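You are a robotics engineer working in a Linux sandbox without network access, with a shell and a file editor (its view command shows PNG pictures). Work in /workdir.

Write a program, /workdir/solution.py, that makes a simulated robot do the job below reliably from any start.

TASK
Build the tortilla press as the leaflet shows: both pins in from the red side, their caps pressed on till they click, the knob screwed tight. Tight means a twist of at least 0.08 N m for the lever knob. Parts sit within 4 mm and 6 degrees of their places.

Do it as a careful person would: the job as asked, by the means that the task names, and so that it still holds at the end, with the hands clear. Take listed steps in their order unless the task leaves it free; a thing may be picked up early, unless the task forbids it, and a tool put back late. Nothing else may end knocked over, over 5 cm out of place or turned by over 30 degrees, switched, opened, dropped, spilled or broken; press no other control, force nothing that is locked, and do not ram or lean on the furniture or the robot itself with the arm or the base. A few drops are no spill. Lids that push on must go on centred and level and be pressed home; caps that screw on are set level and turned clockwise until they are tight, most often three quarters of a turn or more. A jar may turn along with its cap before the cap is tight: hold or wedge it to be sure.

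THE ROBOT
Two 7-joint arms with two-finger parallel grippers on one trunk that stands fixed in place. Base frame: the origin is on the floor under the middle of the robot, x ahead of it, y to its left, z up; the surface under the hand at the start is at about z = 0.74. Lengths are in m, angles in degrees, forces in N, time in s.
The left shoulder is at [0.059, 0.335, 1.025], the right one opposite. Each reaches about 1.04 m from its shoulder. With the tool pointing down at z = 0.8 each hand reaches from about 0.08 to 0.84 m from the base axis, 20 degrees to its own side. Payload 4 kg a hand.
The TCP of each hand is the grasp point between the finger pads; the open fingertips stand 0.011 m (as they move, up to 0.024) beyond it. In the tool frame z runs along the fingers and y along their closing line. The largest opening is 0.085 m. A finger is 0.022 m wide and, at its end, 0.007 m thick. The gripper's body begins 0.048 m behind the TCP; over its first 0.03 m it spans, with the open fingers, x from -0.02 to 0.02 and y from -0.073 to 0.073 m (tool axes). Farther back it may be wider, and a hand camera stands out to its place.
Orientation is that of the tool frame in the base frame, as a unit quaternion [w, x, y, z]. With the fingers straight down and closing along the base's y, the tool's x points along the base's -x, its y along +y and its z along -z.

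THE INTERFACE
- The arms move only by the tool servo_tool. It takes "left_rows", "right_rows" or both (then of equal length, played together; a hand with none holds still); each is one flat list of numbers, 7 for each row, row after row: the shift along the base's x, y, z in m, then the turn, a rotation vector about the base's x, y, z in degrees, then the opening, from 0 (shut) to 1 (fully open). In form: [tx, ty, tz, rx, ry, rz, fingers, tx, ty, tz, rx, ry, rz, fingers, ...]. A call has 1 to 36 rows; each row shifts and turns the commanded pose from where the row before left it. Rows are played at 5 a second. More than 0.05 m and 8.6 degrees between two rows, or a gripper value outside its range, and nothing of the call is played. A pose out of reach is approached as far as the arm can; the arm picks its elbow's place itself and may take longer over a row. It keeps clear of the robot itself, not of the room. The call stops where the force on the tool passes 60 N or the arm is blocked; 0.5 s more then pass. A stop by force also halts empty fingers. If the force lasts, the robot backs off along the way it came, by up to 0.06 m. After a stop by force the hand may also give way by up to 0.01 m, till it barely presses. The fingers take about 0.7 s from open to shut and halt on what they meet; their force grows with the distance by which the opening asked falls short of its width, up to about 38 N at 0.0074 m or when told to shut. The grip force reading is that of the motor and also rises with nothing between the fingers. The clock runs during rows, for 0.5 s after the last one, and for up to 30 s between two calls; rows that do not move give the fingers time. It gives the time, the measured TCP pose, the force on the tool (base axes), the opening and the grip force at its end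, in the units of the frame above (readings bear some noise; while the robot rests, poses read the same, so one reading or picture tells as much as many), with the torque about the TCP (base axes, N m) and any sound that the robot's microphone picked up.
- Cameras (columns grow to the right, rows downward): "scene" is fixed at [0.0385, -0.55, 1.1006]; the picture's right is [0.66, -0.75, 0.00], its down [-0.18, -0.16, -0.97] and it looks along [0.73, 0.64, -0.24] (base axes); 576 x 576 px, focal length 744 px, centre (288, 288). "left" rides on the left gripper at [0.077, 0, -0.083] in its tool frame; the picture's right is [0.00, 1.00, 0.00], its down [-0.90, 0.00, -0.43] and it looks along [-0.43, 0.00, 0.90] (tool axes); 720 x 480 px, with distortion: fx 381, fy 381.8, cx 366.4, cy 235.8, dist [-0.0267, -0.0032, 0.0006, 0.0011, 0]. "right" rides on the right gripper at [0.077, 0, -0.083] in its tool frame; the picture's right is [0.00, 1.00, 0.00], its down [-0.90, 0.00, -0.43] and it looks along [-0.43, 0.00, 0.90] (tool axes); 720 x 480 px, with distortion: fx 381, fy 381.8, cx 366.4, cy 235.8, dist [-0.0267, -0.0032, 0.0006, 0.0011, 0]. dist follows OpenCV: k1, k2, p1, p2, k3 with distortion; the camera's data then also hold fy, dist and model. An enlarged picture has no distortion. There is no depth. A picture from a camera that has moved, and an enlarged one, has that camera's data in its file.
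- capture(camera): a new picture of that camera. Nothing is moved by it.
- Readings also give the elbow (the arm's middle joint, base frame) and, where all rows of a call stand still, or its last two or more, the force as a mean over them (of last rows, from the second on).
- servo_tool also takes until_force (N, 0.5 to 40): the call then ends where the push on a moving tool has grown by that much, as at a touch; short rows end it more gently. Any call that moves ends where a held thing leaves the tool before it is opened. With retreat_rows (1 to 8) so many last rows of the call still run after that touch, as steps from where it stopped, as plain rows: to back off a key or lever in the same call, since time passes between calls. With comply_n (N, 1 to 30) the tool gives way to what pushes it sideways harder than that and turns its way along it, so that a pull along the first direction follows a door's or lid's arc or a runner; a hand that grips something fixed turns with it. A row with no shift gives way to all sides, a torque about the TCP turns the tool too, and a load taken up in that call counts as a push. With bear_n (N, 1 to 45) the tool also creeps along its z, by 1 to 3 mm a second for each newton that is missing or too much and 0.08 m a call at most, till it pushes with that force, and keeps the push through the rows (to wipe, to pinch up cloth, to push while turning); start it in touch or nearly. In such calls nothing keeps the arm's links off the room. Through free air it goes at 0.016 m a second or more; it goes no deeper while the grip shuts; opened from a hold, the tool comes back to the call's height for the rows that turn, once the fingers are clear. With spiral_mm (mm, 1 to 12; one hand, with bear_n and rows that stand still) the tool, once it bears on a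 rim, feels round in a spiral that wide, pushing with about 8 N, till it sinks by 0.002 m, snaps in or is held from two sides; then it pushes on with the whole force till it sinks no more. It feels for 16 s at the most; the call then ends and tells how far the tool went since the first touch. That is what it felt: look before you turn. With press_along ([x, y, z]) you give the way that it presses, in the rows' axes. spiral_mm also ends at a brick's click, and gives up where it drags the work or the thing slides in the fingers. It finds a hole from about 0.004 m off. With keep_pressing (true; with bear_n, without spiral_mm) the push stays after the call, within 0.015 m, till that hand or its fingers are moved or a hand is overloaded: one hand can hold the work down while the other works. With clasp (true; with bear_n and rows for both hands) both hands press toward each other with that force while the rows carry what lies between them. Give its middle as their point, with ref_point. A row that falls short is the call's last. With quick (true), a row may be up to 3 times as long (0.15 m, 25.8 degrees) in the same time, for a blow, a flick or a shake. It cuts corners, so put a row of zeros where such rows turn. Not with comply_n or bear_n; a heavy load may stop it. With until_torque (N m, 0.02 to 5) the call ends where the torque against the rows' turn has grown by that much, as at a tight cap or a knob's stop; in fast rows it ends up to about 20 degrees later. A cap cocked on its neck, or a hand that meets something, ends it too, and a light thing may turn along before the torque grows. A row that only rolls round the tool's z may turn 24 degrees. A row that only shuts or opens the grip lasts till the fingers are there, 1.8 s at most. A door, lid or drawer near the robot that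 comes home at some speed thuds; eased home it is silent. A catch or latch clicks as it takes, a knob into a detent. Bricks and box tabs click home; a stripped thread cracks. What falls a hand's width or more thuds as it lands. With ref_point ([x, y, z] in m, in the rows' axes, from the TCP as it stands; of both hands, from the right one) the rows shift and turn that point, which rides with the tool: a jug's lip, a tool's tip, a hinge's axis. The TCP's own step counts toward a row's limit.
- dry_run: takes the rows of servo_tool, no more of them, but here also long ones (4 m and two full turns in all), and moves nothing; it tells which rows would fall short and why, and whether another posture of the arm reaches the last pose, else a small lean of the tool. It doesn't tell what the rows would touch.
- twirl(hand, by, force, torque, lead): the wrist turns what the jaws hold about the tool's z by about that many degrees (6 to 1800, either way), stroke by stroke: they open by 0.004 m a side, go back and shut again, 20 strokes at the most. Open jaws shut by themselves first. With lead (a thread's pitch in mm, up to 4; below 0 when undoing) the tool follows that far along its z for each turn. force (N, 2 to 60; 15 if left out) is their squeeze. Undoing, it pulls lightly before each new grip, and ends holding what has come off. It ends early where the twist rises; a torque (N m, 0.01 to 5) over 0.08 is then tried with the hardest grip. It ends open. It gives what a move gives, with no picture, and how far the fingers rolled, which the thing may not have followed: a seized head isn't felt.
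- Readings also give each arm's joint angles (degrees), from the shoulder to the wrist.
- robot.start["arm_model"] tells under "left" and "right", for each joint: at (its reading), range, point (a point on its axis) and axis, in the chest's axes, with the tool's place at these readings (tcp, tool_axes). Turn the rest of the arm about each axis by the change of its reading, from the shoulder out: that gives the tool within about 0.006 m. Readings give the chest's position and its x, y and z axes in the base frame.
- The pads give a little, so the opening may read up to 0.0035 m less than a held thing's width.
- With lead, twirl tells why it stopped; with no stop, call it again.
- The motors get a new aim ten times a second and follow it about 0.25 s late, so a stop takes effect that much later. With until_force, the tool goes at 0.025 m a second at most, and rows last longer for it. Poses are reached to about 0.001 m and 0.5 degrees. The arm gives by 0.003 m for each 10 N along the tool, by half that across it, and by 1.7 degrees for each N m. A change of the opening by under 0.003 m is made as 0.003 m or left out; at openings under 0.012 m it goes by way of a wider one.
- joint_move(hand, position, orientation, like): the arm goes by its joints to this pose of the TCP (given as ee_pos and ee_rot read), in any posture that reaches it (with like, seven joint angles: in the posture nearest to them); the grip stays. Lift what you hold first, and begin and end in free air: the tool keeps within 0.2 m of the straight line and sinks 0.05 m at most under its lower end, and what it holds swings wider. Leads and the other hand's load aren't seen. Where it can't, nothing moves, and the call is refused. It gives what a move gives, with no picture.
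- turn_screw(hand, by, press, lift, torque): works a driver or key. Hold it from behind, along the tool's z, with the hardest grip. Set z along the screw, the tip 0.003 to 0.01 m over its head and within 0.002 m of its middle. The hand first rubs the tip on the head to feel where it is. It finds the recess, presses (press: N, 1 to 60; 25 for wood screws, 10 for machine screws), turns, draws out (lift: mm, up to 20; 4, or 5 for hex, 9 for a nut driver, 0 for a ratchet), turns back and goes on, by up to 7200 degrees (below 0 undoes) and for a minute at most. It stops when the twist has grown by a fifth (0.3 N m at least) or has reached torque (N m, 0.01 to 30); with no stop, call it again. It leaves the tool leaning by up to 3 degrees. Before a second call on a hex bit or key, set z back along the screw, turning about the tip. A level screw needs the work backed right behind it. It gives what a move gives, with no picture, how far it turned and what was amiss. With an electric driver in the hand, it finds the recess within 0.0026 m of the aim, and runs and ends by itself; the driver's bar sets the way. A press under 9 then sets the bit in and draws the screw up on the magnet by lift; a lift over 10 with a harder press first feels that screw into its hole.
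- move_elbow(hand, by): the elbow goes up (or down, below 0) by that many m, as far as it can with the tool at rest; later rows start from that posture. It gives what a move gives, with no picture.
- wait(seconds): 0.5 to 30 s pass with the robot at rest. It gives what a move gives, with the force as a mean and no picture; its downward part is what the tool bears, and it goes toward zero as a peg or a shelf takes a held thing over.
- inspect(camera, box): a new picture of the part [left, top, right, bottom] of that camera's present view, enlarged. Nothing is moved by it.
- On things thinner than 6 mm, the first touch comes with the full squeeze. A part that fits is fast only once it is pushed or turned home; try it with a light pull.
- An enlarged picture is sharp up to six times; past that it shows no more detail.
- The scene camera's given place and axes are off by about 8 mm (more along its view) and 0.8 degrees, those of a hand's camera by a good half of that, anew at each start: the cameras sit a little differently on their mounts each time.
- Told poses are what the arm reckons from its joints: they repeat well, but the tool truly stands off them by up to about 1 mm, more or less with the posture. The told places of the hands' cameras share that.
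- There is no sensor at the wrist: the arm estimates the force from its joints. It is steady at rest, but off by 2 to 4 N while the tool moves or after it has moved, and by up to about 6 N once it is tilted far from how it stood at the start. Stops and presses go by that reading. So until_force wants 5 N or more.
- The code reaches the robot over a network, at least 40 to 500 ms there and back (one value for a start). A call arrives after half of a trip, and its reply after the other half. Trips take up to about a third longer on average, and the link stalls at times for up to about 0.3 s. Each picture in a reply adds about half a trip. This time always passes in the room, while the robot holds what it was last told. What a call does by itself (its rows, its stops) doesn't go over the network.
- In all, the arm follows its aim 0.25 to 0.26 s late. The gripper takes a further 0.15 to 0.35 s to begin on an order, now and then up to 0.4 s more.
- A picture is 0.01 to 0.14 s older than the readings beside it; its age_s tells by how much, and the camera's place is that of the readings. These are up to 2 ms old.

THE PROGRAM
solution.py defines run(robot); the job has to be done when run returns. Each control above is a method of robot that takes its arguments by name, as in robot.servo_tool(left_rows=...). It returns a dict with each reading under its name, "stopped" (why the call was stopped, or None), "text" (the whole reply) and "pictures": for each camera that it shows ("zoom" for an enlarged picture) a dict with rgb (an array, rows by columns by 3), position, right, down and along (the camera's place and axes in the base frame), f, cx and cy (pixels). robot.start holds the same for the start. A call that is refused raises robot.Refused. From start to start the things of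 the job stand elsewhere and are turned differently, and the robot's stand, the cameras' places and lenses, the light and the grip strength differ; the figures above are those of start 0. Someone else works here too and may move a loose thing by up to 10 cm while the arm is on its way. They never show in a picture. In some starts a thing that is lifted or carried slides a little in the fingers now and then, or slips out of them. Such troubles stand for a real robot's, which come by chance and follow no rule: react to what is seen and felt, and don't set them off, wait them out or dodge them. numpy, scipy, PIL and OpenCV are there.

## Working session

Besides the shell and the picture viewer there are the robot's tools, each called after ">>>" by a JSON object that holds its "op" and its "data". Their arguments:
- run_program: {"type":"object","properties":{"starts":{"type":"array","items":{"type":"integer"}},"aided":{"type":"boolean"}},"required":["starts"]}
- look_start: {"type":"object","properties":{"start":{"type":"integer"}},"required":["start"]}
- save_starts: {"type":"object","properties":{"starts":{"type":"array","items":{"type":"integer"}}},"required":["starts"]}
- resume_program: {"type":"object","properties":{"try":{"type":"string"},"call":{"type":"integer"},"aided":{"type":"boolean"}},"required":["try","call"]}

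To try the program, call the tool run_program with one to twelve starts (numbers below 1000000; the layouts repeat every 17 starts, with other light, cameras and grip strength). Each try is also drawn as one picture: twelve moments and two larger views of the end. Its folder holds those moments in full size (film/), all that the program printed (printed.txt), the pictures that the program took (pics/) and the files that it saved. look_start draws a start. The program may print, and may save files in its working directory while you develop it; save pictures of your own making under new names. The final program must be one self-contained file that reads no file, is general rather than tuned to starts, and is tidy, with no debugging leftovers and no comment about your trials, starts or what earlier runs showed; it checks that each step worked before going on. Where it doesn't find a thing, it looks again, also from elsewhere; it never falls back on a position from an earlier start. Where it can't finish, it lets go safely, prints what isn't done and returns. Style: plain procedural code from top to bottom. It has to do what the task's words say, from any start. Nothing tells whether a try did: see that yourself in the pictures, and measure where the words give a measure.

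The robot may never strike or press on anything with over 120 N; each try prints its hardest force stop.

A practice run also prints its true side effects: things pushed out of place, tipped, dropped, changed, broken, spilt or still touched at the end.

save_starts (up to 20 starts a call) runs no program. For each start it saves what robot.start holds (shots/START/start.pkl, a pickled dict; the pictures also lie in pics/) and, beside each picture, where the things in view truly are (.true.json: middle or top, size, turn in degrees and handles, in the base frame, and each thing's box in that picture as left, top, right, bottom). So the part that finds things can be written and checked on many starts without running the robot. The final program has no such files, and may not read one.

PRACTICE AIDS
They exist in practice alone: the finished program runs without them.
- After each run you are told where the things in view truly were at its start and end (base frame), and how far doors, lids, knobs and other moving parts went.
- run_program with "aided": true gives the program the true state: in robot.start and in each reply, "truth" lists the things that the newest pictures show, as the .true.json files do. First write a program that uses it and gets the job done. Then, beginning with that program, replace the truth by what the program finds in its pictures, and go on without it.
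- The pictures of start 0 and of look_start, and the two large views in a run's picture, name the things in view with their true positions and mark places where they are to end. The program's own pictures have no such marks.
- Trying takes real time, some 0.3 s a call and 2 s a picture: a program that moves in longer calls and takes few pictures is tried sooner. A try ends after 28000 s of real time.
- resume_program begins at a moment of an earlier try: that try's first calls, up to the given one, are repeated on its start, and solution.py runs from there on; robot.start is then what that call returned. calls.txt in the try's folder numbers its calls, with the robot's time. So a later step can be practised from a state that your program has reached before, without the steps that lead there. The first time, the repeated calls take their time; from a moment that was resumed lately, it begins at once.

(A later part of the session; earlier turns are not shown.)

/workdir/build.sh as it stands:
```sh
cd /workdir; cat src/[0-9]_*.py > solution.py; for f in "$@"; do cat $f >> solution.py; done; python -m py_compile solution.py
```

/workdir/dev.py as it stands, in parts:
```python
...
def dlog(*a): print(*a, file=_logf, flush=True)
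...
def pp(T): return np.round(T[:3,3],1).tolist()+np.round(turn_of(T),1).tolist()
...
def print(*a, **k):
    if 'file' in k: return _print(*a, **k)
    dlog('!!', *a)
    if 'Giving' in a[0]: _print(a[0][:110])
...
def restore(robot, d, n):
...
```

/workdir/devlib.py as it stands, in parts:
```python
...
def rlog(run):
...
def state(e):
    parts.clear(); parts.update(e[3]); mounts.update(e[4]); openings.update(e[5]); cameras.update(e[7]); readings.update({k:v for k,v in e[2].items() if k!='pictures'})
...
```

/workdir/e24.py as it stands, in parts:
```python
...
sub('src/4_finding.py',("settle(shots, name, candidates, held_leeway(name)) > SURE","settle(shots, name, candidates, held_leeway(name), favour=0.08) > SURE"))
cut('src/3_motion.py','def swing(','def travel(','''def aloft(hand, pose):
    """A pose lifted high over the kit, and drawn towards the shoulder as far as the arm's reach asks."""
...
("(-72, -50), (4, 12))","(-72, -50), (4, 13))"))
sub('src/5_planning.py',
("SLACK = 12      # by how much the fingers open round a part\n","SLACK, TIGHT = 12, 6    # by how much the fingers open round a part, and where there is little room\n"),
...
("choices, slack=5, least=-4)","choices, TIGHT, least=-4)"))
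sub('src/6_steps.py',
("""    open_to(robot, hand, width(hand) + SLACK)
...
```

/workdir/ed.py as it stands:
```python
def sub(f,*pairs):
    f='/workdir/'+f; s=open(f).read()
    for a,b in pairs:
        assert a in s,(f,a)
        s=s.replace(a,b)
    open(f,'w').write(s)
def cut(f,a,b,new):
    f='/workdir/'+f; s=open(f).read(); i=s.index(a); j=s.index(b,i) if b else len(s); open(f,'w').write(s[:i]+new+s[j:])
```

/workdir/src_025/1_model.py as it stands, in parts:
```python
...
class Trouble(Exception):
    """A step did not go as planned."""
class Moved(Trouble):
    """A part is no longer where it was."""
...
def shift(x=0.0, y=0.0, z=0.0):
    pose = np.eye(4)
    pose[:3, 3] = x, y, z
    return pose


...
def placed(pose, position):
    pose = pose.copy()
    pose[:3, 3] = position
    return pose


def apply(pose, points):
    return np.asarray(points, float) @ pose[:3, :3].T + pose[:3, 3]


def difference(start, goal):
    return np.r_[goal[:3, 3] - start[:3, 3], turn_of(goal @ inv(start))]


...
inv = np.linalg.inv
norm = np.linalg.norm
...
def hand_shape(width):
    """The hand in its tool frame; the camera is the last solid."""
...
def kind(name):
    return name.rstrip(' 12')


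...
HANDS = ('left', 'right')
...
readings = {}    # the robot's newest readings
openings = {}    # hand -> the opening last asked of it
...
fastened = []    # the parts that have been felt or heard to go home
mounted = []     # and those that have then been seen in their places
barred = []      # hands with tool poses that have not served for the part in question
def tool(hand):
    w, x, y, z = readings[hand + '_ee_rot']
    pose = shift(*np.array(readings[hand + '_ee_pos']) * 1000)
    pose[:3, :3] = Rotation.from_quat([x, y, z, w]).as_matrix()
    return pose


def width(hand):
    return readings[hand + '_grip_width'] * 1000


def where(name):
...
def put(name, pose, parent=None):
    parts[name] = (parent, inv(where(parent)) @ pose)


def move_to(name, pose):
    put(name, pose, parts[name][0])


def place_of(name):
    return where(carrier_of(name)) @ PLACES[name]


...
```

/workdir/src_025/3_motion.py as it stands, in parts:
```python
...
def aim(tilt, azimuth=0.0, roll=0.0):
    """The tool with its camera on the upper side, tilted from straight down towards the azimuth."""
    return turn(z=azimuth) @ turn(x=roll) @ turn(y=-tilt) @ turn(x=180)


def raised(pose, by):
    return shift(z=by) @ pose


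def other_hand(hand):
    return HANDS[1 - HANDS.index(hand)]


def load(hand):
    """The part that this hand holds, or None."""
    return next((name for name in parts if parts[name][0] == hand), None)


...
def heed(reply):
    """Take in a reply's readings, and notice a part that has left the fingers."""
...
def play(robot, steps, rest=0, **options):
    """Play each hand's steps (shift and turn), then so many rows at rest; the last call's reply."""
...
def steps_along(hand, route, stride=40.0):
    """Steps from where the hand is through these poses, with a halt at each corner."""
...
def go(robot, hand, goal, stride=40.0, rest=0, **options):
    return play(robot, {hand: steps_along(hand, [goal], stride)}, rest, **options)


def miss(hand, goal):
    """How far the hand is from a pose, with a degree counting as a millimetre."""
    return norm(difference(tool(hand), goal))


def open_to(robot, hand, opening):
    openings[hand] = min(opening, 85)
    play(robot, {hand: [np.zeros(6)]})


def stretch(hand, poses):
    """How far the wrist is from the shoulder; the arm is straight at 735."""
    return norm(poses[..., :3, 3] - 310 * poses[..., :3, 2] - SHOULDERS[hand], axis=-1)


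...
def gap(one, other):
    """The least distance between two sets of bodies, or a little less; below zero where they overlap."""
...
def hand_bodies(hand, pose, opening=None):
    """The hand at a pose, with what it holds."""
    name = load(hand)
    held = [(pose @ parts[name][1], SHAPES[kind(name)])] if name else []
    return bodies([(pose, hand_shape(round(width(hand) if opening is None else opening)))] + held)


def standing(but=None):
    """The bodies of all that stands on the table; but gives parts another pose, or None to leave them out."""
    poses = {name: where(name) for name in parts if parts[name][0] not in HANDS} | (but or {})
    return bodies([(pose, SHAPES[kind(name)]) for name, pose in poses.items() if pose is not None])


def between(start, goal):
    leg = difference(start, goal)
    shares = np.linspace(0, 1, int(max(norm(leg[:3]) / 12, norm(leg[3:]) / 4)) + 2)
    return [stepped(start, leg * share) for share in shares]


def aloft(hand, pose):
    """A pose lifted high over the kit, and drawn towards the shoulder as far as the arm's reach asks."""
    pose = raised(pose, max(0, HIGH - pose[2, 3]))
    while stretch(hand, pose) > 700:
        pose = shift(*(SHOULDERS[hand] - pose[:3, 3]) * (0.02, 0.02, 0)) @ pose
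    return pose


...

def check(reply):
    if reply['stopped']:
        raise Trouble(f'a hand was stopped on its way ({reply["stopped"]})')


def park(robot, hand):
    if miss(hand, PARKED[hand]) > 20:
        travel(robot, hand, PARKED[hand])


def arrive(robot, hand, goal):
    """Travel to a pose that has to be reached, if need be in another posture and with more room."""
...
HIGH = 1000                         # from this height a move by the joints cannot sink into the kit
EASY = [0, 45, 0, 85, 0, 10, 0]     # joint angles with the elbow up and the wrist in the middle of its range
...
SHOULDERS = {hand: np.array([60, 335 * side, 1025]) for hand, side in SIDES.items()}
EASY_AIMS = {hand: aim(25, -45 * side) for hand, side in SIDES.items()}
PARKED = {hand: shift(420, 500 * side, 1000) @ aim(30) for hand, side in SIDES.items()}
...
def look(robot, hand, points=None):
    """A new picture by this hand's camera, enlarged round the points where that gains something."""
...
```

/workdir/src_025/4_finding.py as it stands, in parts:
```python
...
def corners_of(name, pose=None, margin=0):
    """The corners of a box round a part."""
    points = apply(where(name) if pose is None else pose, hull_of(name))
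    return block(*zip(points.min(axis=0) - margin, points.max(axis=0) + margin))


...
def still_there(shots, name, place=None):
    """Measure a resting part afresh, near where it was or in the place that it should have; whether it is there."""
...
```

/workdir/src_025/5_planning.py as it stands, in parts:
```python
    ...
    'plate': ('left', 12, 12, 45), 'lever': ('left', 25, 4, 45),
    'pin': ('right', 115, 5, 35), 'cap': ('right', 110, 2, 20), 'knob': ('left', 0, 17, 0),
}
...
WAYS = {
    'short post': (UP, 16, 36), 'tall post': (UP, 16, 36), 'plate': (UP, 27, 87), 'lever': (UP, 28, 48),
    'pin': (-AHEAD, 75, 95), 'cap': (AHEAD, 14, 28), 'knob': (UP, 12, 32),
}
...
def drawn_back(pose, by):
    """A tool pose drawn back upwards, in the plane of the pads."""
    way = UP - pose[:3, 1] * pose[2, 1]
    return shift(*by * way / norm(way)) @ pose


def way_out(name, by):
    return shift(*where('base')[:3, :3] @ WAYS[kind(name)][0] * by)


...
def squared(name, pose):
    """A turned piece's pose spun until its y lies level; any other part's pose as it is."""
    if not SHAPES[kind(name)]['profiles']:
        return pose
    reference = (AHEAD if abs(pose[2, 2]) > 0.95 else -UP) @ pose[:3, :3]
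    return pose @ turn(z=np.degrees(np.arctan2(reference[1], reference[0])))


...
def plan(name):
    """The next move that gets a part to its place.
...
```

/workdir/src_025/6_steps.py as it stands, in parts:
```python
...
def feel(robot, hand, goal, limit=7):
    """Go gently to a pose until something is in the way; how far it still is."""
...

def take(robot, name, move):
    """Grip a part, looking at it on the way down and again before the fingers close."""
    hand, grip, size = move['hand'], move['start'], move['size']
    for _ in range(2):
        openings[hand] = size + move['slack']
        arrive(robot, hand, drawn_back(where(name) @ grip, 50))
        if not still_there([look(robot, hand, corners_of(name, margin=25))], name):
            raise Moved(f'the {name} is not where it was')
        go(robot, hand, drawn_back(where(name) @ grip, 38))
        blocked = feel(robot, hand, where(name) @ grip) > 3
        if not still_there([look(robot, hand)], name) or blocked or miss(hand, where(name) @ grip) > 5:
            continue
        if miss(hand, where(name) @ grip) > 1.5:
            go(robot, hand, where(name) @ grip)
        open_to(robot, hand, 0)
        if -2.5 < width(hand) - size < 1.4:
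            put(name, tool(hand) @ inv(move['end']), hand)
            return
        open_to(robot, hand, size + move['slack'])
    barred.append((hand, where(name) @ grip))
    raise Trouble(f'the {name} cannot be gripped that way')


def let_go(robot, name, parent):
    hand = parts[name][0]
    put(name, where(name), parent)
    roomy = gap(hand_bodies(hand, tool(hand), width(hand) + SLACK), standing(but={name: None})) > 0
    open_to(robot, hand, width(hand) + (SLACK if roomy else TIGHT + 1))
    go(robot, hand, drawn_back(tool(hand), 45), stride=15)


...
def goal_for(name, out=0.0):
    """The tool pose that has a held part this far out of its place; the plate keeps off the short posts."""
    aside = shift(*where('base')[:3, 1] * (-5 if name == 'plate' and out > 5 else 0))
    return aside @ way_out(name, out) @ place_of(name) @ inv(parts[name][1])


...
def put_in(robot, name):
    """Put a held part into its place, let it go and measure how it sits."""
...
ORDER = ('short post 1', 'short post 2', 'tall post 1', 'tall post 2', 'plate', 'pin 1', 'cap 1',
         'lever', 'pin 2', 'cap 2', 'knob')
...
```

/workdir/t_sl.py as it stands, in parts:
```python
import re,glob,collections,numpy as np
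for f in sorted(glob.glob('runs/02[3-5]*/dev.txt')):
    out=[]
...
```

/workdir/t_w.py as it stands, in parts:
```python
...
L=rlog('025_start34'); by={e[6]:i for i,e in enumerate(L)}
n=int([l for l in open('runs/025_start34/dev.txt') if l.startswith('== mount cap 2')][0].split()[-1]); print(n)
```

```bash
cd /workdir && cp -r src src_025b && python - <<'E'
from ed import *
cut('src/3_motion.py','def aloft(','def check(reply)','''def lifted(hand, pose, height):
    """A pose raised to at least this height, and drawn towards the shoulder as far as the arm's reach asks."""
    rise = max(0, height - pose[2, 3])
    reach, pose = max(700, stretch(hand, pose) - 0.2 * rise), raised(pose, rise)
    while stretch(hand, pose) > reach:
        pose = shift(*(SHOULDERS[hand] - pose[:3, 3]) * (0.005, 0.005, 0)) @ pose
    return pose


def by_joints(robot, hand, pose):
    """Go to a pose by the joints, ending with the elbow up and the wrist unwound."""
    x, y, z, w = Rotation.from_matrix(pose[:3, :3]).as_quat().tolist()
    check(heed(robot.joint_move(hand=hand, position=(pose[:3, 3] / 1000).tolist(), orientation=[w, x, y, z], like=EASY)))


def swing(robot, hand, pose):
    """Go to a high pose by the joints, if need be by way of an easy one; failing that, go straight."""
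    halfway = lifted(hand, placed(EASY_AIMS[hand], (tool(hand) + pose)[:3, 3] / 2), HIGH)
    for route in ([pose], [halfway, pose]) if tool(hand)[2, 3] > HIGH - 30 else ():
        with suppress(robot.Refused):
            for stop in route:
                by_joints(robot, hand, stop)
            return
    check(go(robot, hand, pose))


def travel(robot, hand, goal, unwind=False):
    """Go to a pose over whatever stands between; the other hand makes way where it must."""
    start, other, things = tool(hand), other_hand(hand), standing()
    unwind = unwind or norm(difference(start, goal)[3:]) > (100 if load(hand) else 12)
    for height in np.arange(max(start[2, 3], goal[2, 3]), 1200, 10):
        route = [lifted(hand, start, height), lifted(hand, goal, height), goal]
        if all(gap(hand_bodies(hand, pose), things) > (60 if unwind else 14) for pose in between(*route[:2])):
            break
    neighbour = hand_bodies(other, tool(other))
    crowded = any(gap(hand_bodies(hand, pose), neighbour) < 15 for pose in between(*route[:2]) + [goal])
    if crowded and not load(other) and goal is not PARKED[hand]:
        park(robot, other)
    if unwind:
        check(play(robot, {hand: steps_along(hand, [route[0], lifted(hand, route.pop(0), HIGH)], 45)}))
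        swing(robot, hand, lifted(hand, route[0], HIGH))
    check(play(robot, {hand: steps_along(hand, route, 20 if load(hand) else 45)}, rest=1))


''')
E
cat > t_l2.py <<'E'
from devlib import *
# how far do lifted waypoints move sideways for the usual picks and places
for run in ('025_start33','025_start36','025_start42'):
    L=rlog(run); by={e[6]:i for i,e in enumerate(L)}
    for nm in ORDER:
        l=[l for l in open('runs/'+run+'/dev.txt') if l.startswith('== mount '+nm)]
        n=int(l[0].split()[-1]); state(L[by[n+1]]); readings.update(L[by[n]][2]); mounted[:]=ORDER[:ORDER.index(nm)]
        move_to(nm,squared(nm,where(nm))); m=plan(nm); h=m['hand']
        out=[]
        for T in (drawn_back(where(nm)@m['start'],50), raised(where(nm)@m['start'],24), way_out(nm,WAYS[kind(nm)][2])@place_of(nm)@m['end']):
            out.append((round(stretch(h,T)),[round(norm((lifted(h,T,T[2,3]+r)-T)[:2,3]),1) for r in (10,30,60,100,170)]))
        print(run[-2:],nm,out)
E
python t_l2.py
```

```text
33 short post 1 [(568, [np.float64(0.0), np.float64(0.0), np.float64(0.0), np.float64(0.0), np.float64(0.0)]), (565, [np.float64(0.0), np.float64(0.0), np.float64(0.0), np.float64(0.0), np.float64(0.0)]), (700, [np.float64(4.2), np.float64(4.2), np.float64(12.5), np.float64(20.7), np.float64(40.9)])]
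33 short post 2 [(518, [np.float64(0.0), np.float64(0.0), np.float64(0.0), np.float64(0.0), np.float64(0.0)]), (515, [np.float64(0.0), np.float64(0.0), np.float64(0.0), np.float64(0.0), np.float64(0.0)]), (672, [np.float64(0.0), np.float64(0.0), np.float64(0.0), np.float64(0.0), np.float64(12.0)])]
33 tall post 1 [(616, [np.float64(0.0), np.float64(0.0), np.float64(0.0), np.float64(0.0), np.float64(0.0)]), (611, [np.float64(0.0), np.float64(0.0), np.float64(0.0), np.float64(0.0), np.float64(0.0)]), (634, [np.float64(0.0), np.float64(0.0), np.float64(0.0), np.float64(0.0), np.float64(0.0)])]
33 tall post 2 [(564, [np.float64(0.0), np.float64(0.0), np.float64(0.0), np.float64(0.0), np.float64(0.0)]), (557, [np.float64(0.0), np.float64(0.0), np.float64(0.0), np.float64(0.0), np.float64(0.0)]), (600, [np.float64(0.0), np.float64(0.0), np.float64(0.0), np.float64(0.0), np.float64(0.0)])]
33 plate [(698, [np.float64(0.0), np.float64(6.8), np.float64(13.6), np.float64(26.9), np.float64(52.7)]), (694, [np.float64(0.0), np.float64(0.0), np.float64(6.8), np.float64(16.9), np.float64(43.1)]), (716, [np.float64(7.1), np.float64(17.6), np.float64(34.7), np.float64(54.7), np.float64(93.0)])]
33 pin 1 [(436, [np.float64(0.0), np.float64(0.0), np.float64(0.0), np.float64(0.0), np.float64(0.0)]), (431, [np.float64(0.0), np.float64(0.0), np.float64(0.0), np.float64(0.0), np.float64(0.0)]), (637, [np.float64(0.0), np.float64(0.0), np.float64(0.0), np.float64(0.0), np.float64(0.0)])]
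33 cap 1 [(442, [np.float64(0.0), np.float64(0.0), np.float64(0.0), np.float64(0.0), np.float64(0.0)]), (437, [np.float64(0.0), np.float64(0.0), np.float64(0.0), np.float64(0.0), np.float64(0.0)]), (725, [np.float64(4.4), np.float64(13.1), np.float64(21.7), np.float64(38.7), np.float64(67.5)])]
33 lever [(557, [np.float64(0.0), np.float64(0.0), np.float64(0.0), np.float64(0.0), np.float64(0.0)]), (554, [np.float64(0.0), np.float64(0.0), np.float64(0.0), np.float64(0.0), np.float64(0.0)]), (703, [np.float64(7.2), np.float64(14.4), np.float64(21.5), np.float64(35.4), np.float64(69.2)])]
33 pin 2 [(411, [np.float64(0.0), np.float64(0.0), np.float64(0.0), np.float64(0.0), np.float64(0.0)]), (406, [np.float64(0.0), np.float64(0.0), np.float64(0.0), np.float64(0.0), np.float64(0.0)]), (499, [np.float64(0.0), np.float64(0.0), np.float64(0.0), np.float64(0.0), np.float64(0.0)])]
33 cap 2 [(506, [np.float64(0.0), np.float64(0.0), np.float64(0.0), np.float64(0.0), np.float64(0.0)]), (501, [np.float64(0.0), np.float64(0.0), np.float64(0.0), np.float64(0.0), np.float64(0.0)]), (699, [np.float64(3.9), np.float64(7.8), np.float64(15.6), np.float64(27.0), np.float64(53.1)])]
33 knob [(662, [np.float64(0.0), np.float64(0.0), np.float64(0.0), np.float64(0.0), np.float64(12.9)]), (658, [np.float64(0.0), np.float64(0.0), np.float64(0.0), np.float64(0.0), np.float64(3.3)]), (710, [np.float64(6.8), np.float64(16.8), np.float64(33.2), np.float64(49.2), np.float64(86.0)])]
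36 short post 1 [(569, [np.float64(0.0), np.float64(0.0), np.float64(0.0), np.float64(0.0), np.float64(0.0)]), (566, [np.float64(0.0), np.float64(0.0), np.float64(0.0), np.float64(0.0), np.float64(0.0)]), (696, [np.float64(0.0), np.float64(0.0), np.float64(8.3), np.float64(16.6), np.float64(36.8)])]
36 short post 2 [(520, [np.float64(0.0), np.float64(0.0), np.float64(0.0), np.float64(0.0), np.float64(0.0)]), (516, [np.float64(0.0), np.float64(0.0), np.float64(0.0), np.float64(0.0), np.float64(0.0)]), (668, [np.float64(0.0), np.float64(0.0), np.float64(0.0), np.float64(0.0), np.float64(8.0)])]
36 tall post 1 [(619, [np.float64(0.0), np.float64(0.0), np.float64(0.0), np.float64(0.0), np.float64(0.0)]), (613, [np.float64(0.0), np.float64(0.0), np.float64(0.0), np.float64(0.0), np.float64(0.0)]), (634, [np.float64(0.0), np.float64(0.0), np.float64(0.0), np.float64(0.0), np.float64(0.0)])]
36 tall post 2 [(567, [np.float64(0.0), np.float64(0.0), np.float64(0.0), np.float64(0.0), np.float64(0.0)]), (561, [np.float64(0.0), np.float64(0.0), np.float64(0.0), np.float64(0.0), np.float64(0.0)]), (599, [np.float64(0.0), np.float64(0.0), np.float64(0.0), np.float64(0.0), np.float64(0.0)])]
36 plate [(681, [np.float64(0.0), np.float64(0.0), np.float64(0.0), np.float64(10.0), np.float64(35.8)]), (677, [np.float64(0.0), np.float64(0.0), np.float64(0.0), np.float64(0.0), np.float64(26.3)]), (704, [np.float64(7.0), np.float64(13.9), np.float64(27.5), np.float64(44.1), np.float64(79.2)])]
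36 pin 1 [(436, [np.float64(0.0), np.float64(0.0), np.float64(0.0), np.float64(0.0), np.float64(0.0)]), (431, [np.float64(0.0), np.float64(0.0), np.float64(0.0), np.float64(0.0), np.float64(0.0)]), (632, [np.float64(0.0), np.float64(0.0), np.float64(0.0), np.float64(0.0), np.float64(0.0)])]
36 cap 1 [(444, [np.float64(0.0), np.float64(0.0), np.float64(0.0), np.float64(0.0), np.float64(0.0)]), (439, [np.float64(0.0), np.float64(0.0), np.float64(0.0), np.float64(0.0), np.float64(0.0)]), (725, [np.float64(4.4), np.float64(13.1), np.float64(21.7), np.float64(38.6), np.float64(63.4)])]
36 lever [(541, [np.float64(0.0), np.float64(0.0), np.float64(0.0), np.float64(0.0), np.float64(0.0)]), (537, [np.float64(0.0), np.float64(0.0), np.float64(0.0), np.float64(0.0), np.float64(0.0)]), (690, [np.float64(0.0), np.float64(0.0), np.float64(7.1), np.float64(24.6), np.float64(55.0)])]
36 pin 2 [(416, [np.float64(0.0), np.float64(0.0), np.float64(0.0), np.float64(0.0), np.float64(0.0)]), (411, [np.float64(0.0), np.float64(0.0), np.float64(0.0), np.float64(0.0), np.float64(0.0)]), (495, [np.float64(0.0), np.float64(0.0), np.float64(0.0), np.float64(0.0), np.float64(0.0)])]
36 cap 2 [(508, [np.float64(0.0), np.float64(0.0), np.float64(0.0), np.float64(0.0), np.float64(0.0)]), (503, [np.float64(0.0), np.float64(0.0), np.float64(0.0), np.float64(0.0), np.float64(0.0)]), (699, [np.float64(3.9), np.float64(7.8), np.float64(15.6), np.float64(27.1), np.float64(53.2)])]
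36 knob [(656, [np.float64(0.0), np.float64(0.0), np.float64(0.0), np.float64(0.0), np.float64(6.4)]), (652, [np.float64(0.0), np.float64(0.0), np.float64(0.0), np.float64(0.0), np.float64(0.0)]), (698, [np.float64(3.3), np.float64(9.9), np.float64(19.7), np.float64(35.7), np.float64(75.5)])]
42 short post 1 [(562, [np.float64(0.0), np.float64(0.0), np.float64(0.0), np.float64(0.0), np.float64(0.0)]), (559, [np.float64(0.0), np.float64(0.0), np.float64(0.0), np.float64(0.0), np.float64(0.0)]), (679, [np.float64(0.0), np.float64(0.0), np.float64(0.0), np.float64(0.0), np.float64(20.3)])]
42 short post 2 [(510, [np.float64(0.0), np.float64(0.0), np.float64(0.0), np.float64(0.0), np.float64(0.0)]), (507, [np.float64(0.0), np.float64(0.0), np.float64(0.0), np.float64(0.0), np.float64(0.0)]), (651, [np.float64(0.0), np.float64(0.0), np.float64(0.0), np.float64(0.0), np.float64(0.0)])]
42 tall post 1 [(614, [np.float64(0.0), np.float64(0.0), np.float64(0.0), np.float64(0.0), np.float64(0.0)]), (609, [np.float64(0.0), np.float64(0.0), np.float64(0.0), np.float64(0.0), np.float64(0.0)]), (623, [np.float64(0.0), np.float64(0.0), np.float64(0.0), np.float64(0.0), np.float64(0.0)])]
42 tall post 2 [(562, [np.float64(0.0), np.float64(0.0), np.float64(0.0), np.float64(0.0), np.float64(0.0)]), (556, [np.float64(0.0), np.float64(0.0), np.float64(0.0), np.float64(0.0), np.float64(0.0)]), (588, [np.float64(0.0), np.float64(0.0), np.float64(0.0), np.float64(0.0), np.float64(0.0)])]
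42 plate [(679, [np.float64(0.0), np.float64(0.0), np.float64(0.0), np.float64(6.7), np.float64(35.8)]), (675, [np.float64(0.0), np.float64(0.0), np.float64(0.0), np.float64(0.0), np.float64(23.0)]), (710, [np.float64(7.1), np.float64(17.5), np.float64(31.2), np.float64(47.9), np.float64(86.4)])]
42 pin 1 [(427, [np.float64(0.0), np.float64(0.0), np.float64(0.0), np.float64(0.0), np.float64(0.0)]), (422, [np.float64(0.0), np.float64(0.0), np.float64(0.0), np.float64(0.0), np.float64(0.0)]), (613, [np.float64(0.0), np.float64(0.0), np.float64(0.0), np.float64(0.0), np.float64(0.0)])]
42 cap 1 [(441, [np.float64(0.0), np.float64(0.0), np.float64(0.0), np.float64(0.0), np.float64(0.0)]), (435, [np.float64(0.0), np.float64(0.0), np.float64(0.0), np.float64(0.0), np.float64(0.0)]), (713, [np.float64(4.3), np.float64(12.9), np.float64(21.3), np.float64(33.9), np.float64(54.4)])]
42 lever [(539, [np.float64(0.0), np.float64(0.0), np.float64(0.0), np.float64(0.0), np.float64(0.0)]), (535, [np.float64(0.0), np.float64(0.0), np.float64(0.0), np.float64(0.0), np.float64(0.0)]), (695, [np.float64(0.0), np.float64(3.6), np.float64(14.3), np.float64(28.4), np.float64(59.0)])]
42 pin 2 [(406, [np.float64(0.0), np.float64(0.0), np.float64(0.0), np.float64(0.0), np.float64(0.0)]), (401, [np.float64(0.0), np.float64(0.0), np.float64(0.0), np.float64(0.0), np.float64(0.0)]), (483, [np.float64(0.0), np.float64(0.0), np.float64(0.0), np.float64(0.0), np.float64(0.0)])]
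42 cap 2 [(505, [np.float64(0.0), np.float64(0.0), np.float64(0.0), np.float64(0.0), np.float64(0.0)]), (501, [np.float64(0.0), np.float64(0.0), np.float64(0.0), np.float64(0.0), np.float64(0.0)]), (689, [np.float64(0.0), np.float64(0.0), np.float64(3.9), np.float64(15.4), np.float64(45.3)])]
42 knob [(668, [np.float64(0.0), np.float64(0.0), np.float64(0.0), np.float64(0.0), np.float64(19.5)]), (665, [np.float64(0.0), np.float64(0.0), np.float64(0.0), np.float64(0.0), np.float64(9.8)]), (702, [np.float64(6.7), np.float64(13.3), np.float64(23.1), np.float64(39.1), np.float64(78.9)])]
```

```bash
cd /workdir && python - <<'E'
from ed import *
cut('src/3_motion.py','def lifted(','def by_joints','''def lifted(hand, pose, height, reach=700):
    """A pose raised to at least this height, and drawn towards the shoulder as far as the arm's reach asks."""
    pose = raised(pose, max(0, height - pose[2, 3]))
    while stretch(hand, pose) > reach:
        pose = shift(*(SHOULDERS[hand] - pose[:3, 3]) * (0.005, 0.005, 0)) @ pose
    return pose


''')
sub('src/3_motion.py',("route = [lifted(hand, start, height), lifted(hand, goal, height), goal]","route = [lifted(hand, pose, height, max(728, stretch(hand, pose))) for pose in (start, goal)] + [goal]"))
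E
grep -c "out of reach" runs/025_*/dev.txt; grep -h "out of reach" runs/025_start3[0-8]/dev.txt runs/025_start4*/dev.txt | cut -c1-230 | head -20
cat > t_l3.py <<'E'
from devlib import *
# stretch against joint 4
P=[]
for run in sorted(glob.glob('runs/025_*')):
    for e in rlog(run[5:]):
        readings.update({k:v for k,v in e[2].items() if k!='pictures'})
        for h in HANDS: P.append((stretch(h,tool(h)),readings[h+'_joint angles'][3]))
P=np.array(P)
for lo in range(700,742,3):
    m=(P[:,0]>=lo)&(P[:,0]<lo+3)
    if m.any(): print(lo,m.sum(),P[m,1].min().round(),P[m,1].max().round())
E
python t_l3.py
```

```text
runs/025_start31/dev.txt:0
runs/025_start32/dev.txt:0
runs/025_start33/dev.txt:2
runs/025_start34/dev.txt:0
runs/025_start35/dev.txt:0
runs/025_start36/dev.txt:0
runs/025_start37/dev.txt:0
runs/025_start38/dev.txt:0
runs/025_start39/dev.txt:7
runs/025_start40/dev.txt:0
runs/025_start41/dev.txt:0
runs/025_start42/dev.txt:0
  [467] 1163s l [717.6, 36.5, 1000.1] F[1.2, -3.2, -0.7] w34.0 left hand out of reach, approached as far as the arm can: row 2 (row 2: joint 4 at its end (1 is at the shoulder); short by 0.008 m and 0.0 degrees)
  [473] 1176s l [718.5, 36.0, 999.7] F[0.3, -2.1, -0.5] w34.0 left hand out of reach, approached as far as the arm can: row 2 (row 2: joint 4 at its end (1 is at the shoulder); short by 0.007 m and 0.0 degrees)
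700 185 34.0 38.0
703 185 33.0 37.0
706 50 32.0 34.0
709 60 30.0 32.0
712 45 29.0 30.0
715 57 26.0 29.0
718 22 24.0 27.0
721 60 22.0 24.0
724 24 21.0 22.0
733 3 4.0 4.0
736 3 2.0 4.0
```

```bash
cd /workdir && python - <<'E'
from ed import *
sub('src/5_planning.py',("'cap': ('right', 110, 2, 20)","'cap': ('right', 110, 1.4, 20)"))
cut('src/6_steps.py','def take(','def let_go','''def take(robot, name, move):
    """Grip a part, looking at it on the way down and again before the fingers close."""
    hand, size = move['hand'], move['size']
    widest = size + (0.35 if kind(name) == 'cap' else 1.4)    # a cap's cradle is hardly wider than the cap
    for shy in (0, 1.5):
        grip = move['start'] @ shift(z=-shy)
        openings[hand] = size + move['slack']
        arrive(robot, hand, drawn_back(where(name) @ grip, 50))
        if not still_there([look(robot, hand, corners_of(name, margin=25))], name):
            raise Moved(f'the {name} is not where it was')
        go(robot, hand, drawn_back(where(name) @ grip, 38))
        blocked = feel(robot, hand, where(name) @ grip) > 3
        if not still_there([look(robot, hand)], name) or blocked or miss(hand, where(name) @ grip) > 5:
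            continue
        if miss(hand, where(name) @ grip) > 1:
            go(robot, hand, where(name) @ grip)
        open_to(robot, hand, 0)
        if size - 2.5 < width(hand) < widest:
            put(name, tool(hand) @ shift(z=shy) @ inv(move['end']), hand)
            return
        open_to(robot, hand, size + move['slack'])
    barred.append((hand, where(name) @ grip))
    raise Trouble(f'the {name} cannot be gripped that way')


''')
E
cat > t_c2.py <<'E'
from devlib import *
# at each cap closing: the miss, the lowest finger corner above the cradle
import collections
for run in sorted(glob.glob('runs/025_*')):
    L=rlog(run[5:]); out=[]
    for i in range(1,len(L)-2):
        for h in HANDS:
            held=lambda e:[n for n,(p,_) in e[3].items() if p==h]
            if not held(L[i]) and held(L[i+1]):
                n=held(L[i+1])[0]
                if kind(n)!='cap': continue
                state(L[i]); T=tool(h)
                low=apply(T,hand_shape(20)['corners'][0])[:,2].min()
                out.append((round(low-where('holder')[2,3]-13,1), round(where(n)[2,3]-768,1), round(width(h),1)))
    print(run[-2:],[tuple(map(float,o)) for o in out])
E
python t_c2.py
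```

```text
31 [(1.5, 0.1, 20.0), (1.7, 0.1, 20.0)]
32 [(2.0, -0.8, 19.6), (1.0, -1.0, 20.0)]
33 [(0.7, -0.7, 20.0), (0.8, -1.0, 20.0)]
34 [(1.0, -0.2, 20.0), (1.3, -0.1, 20.0)]
35 [(0.5, -0.3, 20.8), (-10.5, -11.5, 19.7)]
36 [(0.7, -0.2, 20.1), (0.9, -0.9, 20.1)]
37 [(0.5, -1.1, 19.6), (0.8, -1.0, 20.0)]
38 [(1.0, -0.3, 20.0), (0.8, -0.5, 20.0)]
39 [(1.7, -0.1, 20.0), (1.0, -0.2, 20.0), (-5.7, -6.4, 19.5), (-10.1, -11.3, 20.0)]
40 [(1.6, -0.4, 20.0), (0.4, -0.7, 20.0)]
41 [(0.8, -0.5, 20.1), (0.9, -0.1, 20.1)]
42 [(0.2, -0.4, 20.0), (1.0, -0.8, 20.0)]
```

```bash
cd /workdir && python - <<'E'
from ed import *
sub('src/5_planning.py',("'cap': ('right', 110, 1.4, 20)","'cap': ('right', 110, 1.1, 20)"))
E
cat > rs.py <<'E'
RESUME = 1
def resumed(robot):
    restore(robot, '025_start39', 439)
    dlog(readings['right_joint angles'], pp(tool('right')), tool('right')[:3,:3].round(2))
    mounted[:] = ORDER[:9]; fastened[:] = ORDER[:9]
    put_in(robot, 'cap 2')
E
sh build.sh dev.py rs.py; awk '/\[420\]/{f=1} f{print; n++} n>22{exit}' runs/025_start39/dev.txt | cut -c1-200
```

```text
  [420] 899s r [566.4, -432.5, 1000.2] F[3.1, 3.2, -1.2] w85.3 q[-70, 60, -64, 80, -10, 67, 97]
  [421] 901s r [566.9, -431.5, 880.1] F[0.4, 0.7, 1.7] w85.3
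  [422] inspect right
  [423] 904s r [566.7, -430.8, 1000.3] F[1.7, 1.5, -0.6] w85.3
  [424] 908s r [420.2, -500.0, 999.9] F[1.1, 1.6, -1.6] w85.3 q[-52, 1, -12, 123, -33, 36, 64]
  [425] 909s r [420.4, -499.6, 999.9] F[0.0, 0.9, -1.4] w85.3
  [426] 911s l [420.0, 499.9, 999.2] F[2.8, 1.0, -0.3] w85.3
  [427] 916s l [507.7, -139.0, 1000.3] F[2.9, -0.7, -0.4] w85.3 q[33, 30, -14, 120, 3, -34, 6]
  [428] 918s l [508.4, -137.8, 862.4] F[3.7, -1.2, 0.0] w85.3
  [429] inspect left
    settle cap 2 0.97 at [631.8, -275.5, 761.1, 115.2, -21.2, -116.4]
    settle cap 2 0.97 at [631.8, -275.5, 761.3, 113.6, -24.1, -114.3]
    confirm cap 2 True at [631.8, -275.5, 761.3, 113.6, -24.1, -114.3] zaxis [-1.   -0.    0.01]
    is_done cap 2 False
    plan cap 2 right 20 pick [621.2, -275.5, 782.0] z [-0.35 -0.   -0.94] to PLACE z [ 0.34  0.   -0.94]
  [430] 920s r [420.1, -499.9, 999.8] F[0.4, 1.9, -1.4] w32.5
  [431] 930s r [588.2, -278.4, 1000.5] F[1.4, -0.8, -1.5] w32.5 q[22, 56, 59, 42, 139, -117, 15]
  [432] 934s r [620.7, -276.1, 830.6] F[0.3, -0.2, -1.6] w32.5
  [433] inspect right
    settle cap 2 0.94 at [631.6, -275.5, 761.4, -126.7, 0.1, 127.7]
  [434] 936s r [621.0, -276.0, 820.3] F[1.4, -0.7, -1.2] w32.5
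  [435] 938s r [621.2, -276.1, 781.4] F[0.1, 0.3, -0.9] w32.5
    feel left 1.0
```

>>> {"op": "resume_program", "data": {"try": "025_start39", "call": 439}}

```text
start 39: the program crashed; ended at 945 s after 0 calls; force stops 0; side effects: tp cap0 is still touched; picture: runs/026_start39/film.png
truly, at the start (base frame, m): press base middle [0.712, 0.034, 0.761], turned -90.0 degrees; short press post middle [0.782, -0.166, 0.785], turned -90.0 degrees; short press post middle [0.727, -0.166, 0.785], turned -90.0 degrees; tall press post middle [0.782, -0.246, 0.8], turned -90.0 degrees; tall press post middle [0.727, -0.246, 0.8], turned -90.0 degrees; press plate middle [0.727, 0.291, 0.772], turned -90.0 degrees; press lever middle [0.592, 0.246, 0.766], turned -90.0 degrees; hinge pin middle [0.613, -0.157, 0.77], turned -90.0 degrees; hinge pin middle [0.613, -0.212, 0.77], turned -90.0 degrees; pin cap middle [0.651, -0.277, 0.768], turned -90.0 degrees; pin cap middle [0.586, -0.277, 0.768], turned -90.0 degrees; lever knob middle [0.582, -0.081, 0.766], turned -90.0 degrees; parts holder middle [0.682, -0.216, 0.76], turned -90.0 degrees; press kit board middle [0.682, 0.034, 0.744], turned -90.0 degrees
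truly, at the end (base frame, m): press base middle [0.712, 0.034, 0.761], turned -90.0 degrees; short press post middle [0.733, 0.132, 0.789], turned -90.0 degrees; short press post middle [0.691, 0.132, 0.789], turned -90.0 degrees; tall press post middle [0.735, -0.063, 0.804], turned -90.0 degrees; tall press post middle [0.691, -0.063, 0.804], turned -90.0 degrees; press plate middle [0.712, 0.055, 0.798], turned -90.0 degrees; press lever middle [0.714, 0.051, 0.84], turned -89.0 degrees; hinge pin middle [0.711, 0.132, 0.807], turned -90.0 degrees; hinge pin middle [0.711, -0.063, 0.834], turned -90.0 degrees; pin cap middle [0.589, -0.28, 0.98], turned -90.0 degrees; lever knob middle [0.582, -0.081, 0.766], turned -88.0 degrees; parts holder middle [0.682, -0.216, 0.76], turned -90.0 degrees; press kit board middle [0.682, 0.034, 0.744], turned -90.0 degrees
Traceback (most recent call last):
  File "solution.py", line 1792, in run
    robot.dice = np.random.default_rng(int(abs(robot.start['left_ee_pos'][0]) * 1e4 + robot.start['pictures']['left']['rgb'].sum() % 9973))
                                                                                      ~~~~~~~~~~~~~~~~~~~~~~~^^^^^^^^
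KeyError: 'left'
```

```bash
cd /workdir && python - <<'E'
from ed import *
sub('dev.py',("robot.start['pictures']['left']['rgb'].sum() % 9973","(0 if 'RESUME' in globals() else robot.start['pictures']['left']['rgb'].sum() % 9973)"))
E
sh build.sh dev.py rs.py; grep -n "1.1, 20" src/5_planning.py; grep -n "def lifted" -A32 src/3_motion.py | head -50
```

```text
23:    'pin': ('right', 115, 5, 35), 'cap': ('right', 110, 1.1, 20), 'knob': ('left', 0, 17, 0),
125:def lifted(hand, pose, height, reach=700):
126-    """A pose raised to at least this height, and drawn towards the shoulder as far as the arm's reach asks."""
127-    pose = raised(pose, max(0, height - pose[2, 3]))
128-    while stretch(hand, pose) > reach:
129-        pose = shift(*(SHOULDERS[hand] - pose[:3, 3]) * (0.005, 0.005, 0)) @ pose
130-    return pose
131-
132-
133-def by_joints(robot, hand, pose):
134-    """Go to a pose by the joints, ending with the elbow up and the wrist unwound."""
135-    x, y, z, w = Rotation.from_matrix(pose[:3, :3]).as_quat().tolist()
136-    check(heed(robot.joint_move(hand=hand, position=(pose[:3, 3] / 1000).tolist(), orientation=[w, x, y, z], like=EASY)))
137-
138-
139-def swing(robot, hand, pose):
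140-    """Go to a high pose by the joints, if need be by way of an easy one; failing that, go straight."""
141-    halfway = lifted(hand, placed(EASY_AIMS[hand], (tool(hand) + pose)[:3, 3] / 2), HIGH)
142-    for route in ([pose], [halfway, pose]) if tool(hand)[2, 3] > HIGH - 30 else ():
143-        with suppress(robot.Refused):
144-            for stop in route:
145-                by_joints(robot, hand, stop)
146-            return
147-    check(go(robot, hand, pose))
148-
149-
150-def travel(robot, hand, goal, unwind=False):
151-    """Go to a pose over whatever stands between; the other hand makes way where it must."""
152-    start, other, things = tool(hand), other_hand(hand), standing()
153-    unwind = unwind or norm(difference(start, goal)[3:]) > (100 if load(hand) else 12)
154-    for height in np.arange(max(start[2, 3], goal[2, 3]), 1200, 10):
155-        route = [lifted(hand, pose, height, max(728, stretch(hand, pose))) for pose in (start, goal)] + [goal]
156-        if all(gap(hand_bodies(hand, pose), things) > (60 if unwind else 14) for pose in between(*route[:2])):
157-            break
```

>>> {"op": "resume_program", "data": {"try": "025_start39", "call": 439}}

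```text
start 39: the program ran to its end; ended at 969 s after 14 calls; force stops 0; side effects: tp cap0 is still touched; picture: runs/027_start39/film.png
truly, at the start (base frame, m): press base middle [0.712, 0.034, 0.761], turned -90.0 degrees; short press post middle [0.782, -0.166, 0.785], turned -90.0 degrees; short press post middle [0.727, -0.166, 0.785], turned -90.0 degrees; tall press post middle [0.782, -0.246, 0.8], turned -90.0 degrees; tall press post middle [0.727, -0.246, 0.8], turned -90.0 degrees; press plate middle [0.727, 0.291, 0.772], turned -90.0 degrees; press lever middle [0.592, 0.246, 0.766], turned -90.0 degrees; hinge pin middle [0.613, -0.157, 0.77], turned -90.0 degrees; hinge pin middle [0.613, -0.212, 0.77], turned -90.0 degrees; pin cap middle [0.651, -0.277, 0.768], turned -90.0 degrees; pin cap middle [0.586, -0.277, 0.768], turned -90.0 degrees; lever knob middle [0.582, -0.081, 0.766], turned -90.0 degrees; parts holder middle [0.682, -0.216, 0.76], turned -90.0 degrees; press kit board middle [0.682, 0.034, 0.744], turned -90.0 degrees
truly, at the end (base frame, m): press base middle [0.712, 0.034, 0.761], turned -90.0 degrees; short press post middle [0.733, 0.132, 0.789], turned -90.0 degrees; short press post middle [0.691, 0.132, 0.789], turned -90.0 degrees; tall press post middle [0.735, -0.063, 0.804], turned -90.0 degrees; tall press post middle [0.691, -0.063, 0.804], turned -90.0 degrees; press plate middle [0.712, 0.055, 0.798], turned -90.0 degrees; press lever middle [0.714, 0.051, 0.84], turned -89.0 degrees; hinge pin middle [0.711, 0.132, 0.807], turned -90.0 degrees; hinge pin middle [0.711, -0.063, 0.834], turned -90.0 degrees; pin cap middle [0.753, -0.076, 0.981], turned 93.0 degrees; pin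 cap middle [0.751, 0.131, 0.807], turned -90.0 degrees; lever knob middle [0.582, -0.081, 0.766], turned -88.0 degrees; parts holder middle [0.682, -0.216, 0.76], turned -90.0 degrees; press kit board middle [0.682, 0.034, 0.744], turned -90.0 degrees; press leaflet middle [0.944, 0.158, 0.873], turned -85.0 degrees
} hand cannot reach its place')
<run_path>.Trouble: the right hand cannot reach its place
```

```bash
cd /workdir && cut -c1-300 runs/027_start39/dev.txt | head -50
```

```text
  [440] wait 
[13.5, 51.4, 28.7, 41.1, 159.8, -111.5, 5.3] [588.5, -279.9, 999.2, -0.0, -159.6, -0.0] [[-0.94  0.   -0.35]
 [ 0.    1.    0.  ]
 [ 0.35  0.   -0.94]]
  [441] 948s r [588.4, -279.9, 1000.5] F[-0.3, 0.1, -3.0] w19.5
  REFUSED joint_move it found no way there; nothing moved
  REFUSED joint_move it found no way there; nothing moved
  [442] 955s r [753.3, -75.5, 1000.1] F[0.9, 1.4, -2.3] w19.5 q[43, 68, 100, 42, 96, -93, -176] right hand out of reach, approached as far as the arm can: row 23 (row 23: joint 7 at its end (1 is at the shoulder); short by 0.004 m and 3.0 degrees
  [443] 956s r [753.3, -76.3, 1000.2] F[-0.2, 0.8, -1.7] w19.5 q[43, 69, 102, 42, 94, -94, -176] right hand out of reach, approached as far as the arm can: row 1 (row 1: joint 7 at its end (1 is at the shoulder); short by 0.015 m and 1.0 degrees)
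  [444] 958s l [509.1, -137.5, 976.2] F[5.1, -0.8, 0.8] w85.3 left hand out of reach, approached as far as the arm can: row 4 (row 4: the arm would meet the other arm; short by 0.024 m and 0.0 degrees)
  [445] 962s l [420.1, 500.2, 999.9] F[0.5, -0.6, 0.1] w85.3 q[-44, 1, -5, 123, -32, 36, 63]
  [446] 964s l [420.1, 500.3, 999.9] F[0.8, -0.7, -0.2] w85.3
  [447] 966s r [754.3, -76.0, 1000.4] F[-0.2, 0.5, -1.8] w19.5
  REFUSED joint_move it found no way there; nothing moved
  REFUSED joint_move it found no way there; nothing moved
  [448] 968s r [754.3, -75.9, 1000.4] F[-0.1, 0.5, -1.8] w19.5 right hand out of reach, approached as far as the arm can: row 1 (row 1: joint 7 at its end (1 is at the shoulder); short by 0.004 m and 3.0 degrees)
  [449] 969s r [754.3, -75.9, 1000.4] F[-0.1, 0.5, -1.9] w19.5 q[43, 69, 102, 41, 94, -94, -176] right hand out of reach, approached as far as the arm can: row 1 (row 1: joint 7 at its end (1 is at the shoulder); short by 0.015 m and 1.0 degrees)
Traceback (most recent call last):
  File "solution.py", line 1795, in run
    if 'RESUME' in globals(): resumed(robot)
                              ~~~~~~~^^^^^^^
  File "solution.py", line 1816, in resumed
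    put_in(robot, 'cap 2')
    ~~~~~~^^^^^^^^^^^^^^^^
  File "solution.py", line 1572, in put_in
    line_up(robot, name, attempt)
    ~~~~~~~^^^^^^^^^^^^^^^^^^^^^^
  File "solution.py", line 1470, in line_up
    arrive(robot, hand, goal_for(name, halt))
    ~~~~~~^^^^^^^^^^^^^^^^^^^^^^^^^^^^^^^^^^^
  File "solution.py", line 888, in arrive
    raise Trouble(f'the {hand} hand cannot reach its place')
<run_path>.Trouble: the right hand cannot reach its place

== end 449 cpu 0
```

```bash
cd /workdir && cat > rs.py <<'E'
RESUME = 1
def resumed(robot):
    restore(robot, '025_start39', 439)
    mounted[:] = ORDER[:9]; fastened[:] = ORDER[:9]
    goal = lifted('right', goal_for('cap 2', 28), HIGH)
    here = tool('right')
    for label, stop in (('near easy', placed(aim(45), (480, -280, 1000))), ('parked', PARKED['right'])):
        try:
            by_joints(robot, 'right', stop); dlog(label, 'ok')
            by_joints(robot, 'right', goal); dlog(label, 'goal ok')
            by_joints(robot, 'right', stop); by_joints(robot, 'right', here); dlog('back')
        except robot.Refused: dlog(label, 'refused')
E
sh build.sh dev.py rs.py
```

```text
(no output)
```

>>> {"op": "resume_program", "data": {"try": "025_start39", "call": 439}}

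```text
start 39: the program ran to its end; ended at 947 s after 3 calls; force stops 0; side effects: tp cap0 is still touched; picture: runs/028_start39/film.png
truly, at the start (base frame, m): press base middle [0.712, 0.034, 0.761], turned -90.0 degrees; short press post middle [0.782, -0.166, 0.785], turned -90.0 degrees; short press post middle [0.727, -0.166, 0.785], turned -90.0 degrees; tall press post middle [0.782, -0.246, 0.8], turned -90.0 degrees; tall press post middle [0.727, -0.246, 0.8], turned -90.0 degrees; press plate middle [0.727, 0.291, 0.772], turned -90.0 degrees; press lever middle [0.592, 0.246, 0.766], turned -90.0 degrees; hinge pin middle [0.613, -0.157, 0.77], turned -90.0 degrees; hinge pin middle [0.613, -0.212, 0.77], turned -90.0 degrees; pin cap middle [0.651, -0.277, 0.768], turned -90.0 degrees; pin cap middle [0.586, -0.277, 0.768], turned -90.0 degrees; lever knob middle [0.582, -0.081, 0.766], turned -90.0 degrees; parts holder middle [0.682, -0.216, 0.76], turned -90.0 degrees; press kit board middle [0.682, 0.034, 0.744], turned -90.0 degrees
truly, at the end (base frame, m): press base middle [0.712, 0.034, 0.761], turned -90.0 degrees; short press post middle [0.691, 0.132, 0.789], turned -90.0 degrees; tall press post middle [0.735, -0.063, 0.804], turned -90.0 degrees; tall press post middle [0.691, -0.063, 0.804], turned -90.0 degrees; press plate middle [0.712, 0.055, 0.798], turned -90.0 degrees; press lever middle [0.714, 0.051, 0.84], turned -89.0 degrees; hinge pin middle [0.711, 0.132, 0.807], turned -90.0 degrees; hinge pin middle [0.711, -0.063, 0.834], turned -90.0 degrees; pin cap middle [0.59, -0.28, 0.98], turned -90.0 degrees; lever knob middle [0.582, -0.081, 0.766], turned -88.0 degrees; parts holder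 middle [0.682, -0.216, 0.76], turned -90.0 degrees; press kit board middle [0.682, 0.034, 0.744], turned -90.0 degrees
```

```bash
cd /workdir && cut -c1-200 runs/028_start39/dev.txt | head -30
```

```text
  [440] wait 
  REFUSED joint_move it found no way there; nothing moved
near easy refused
  REFUSED joint_move it found no way there; nothing moved
parked refused
== end 440 cpu 0
```

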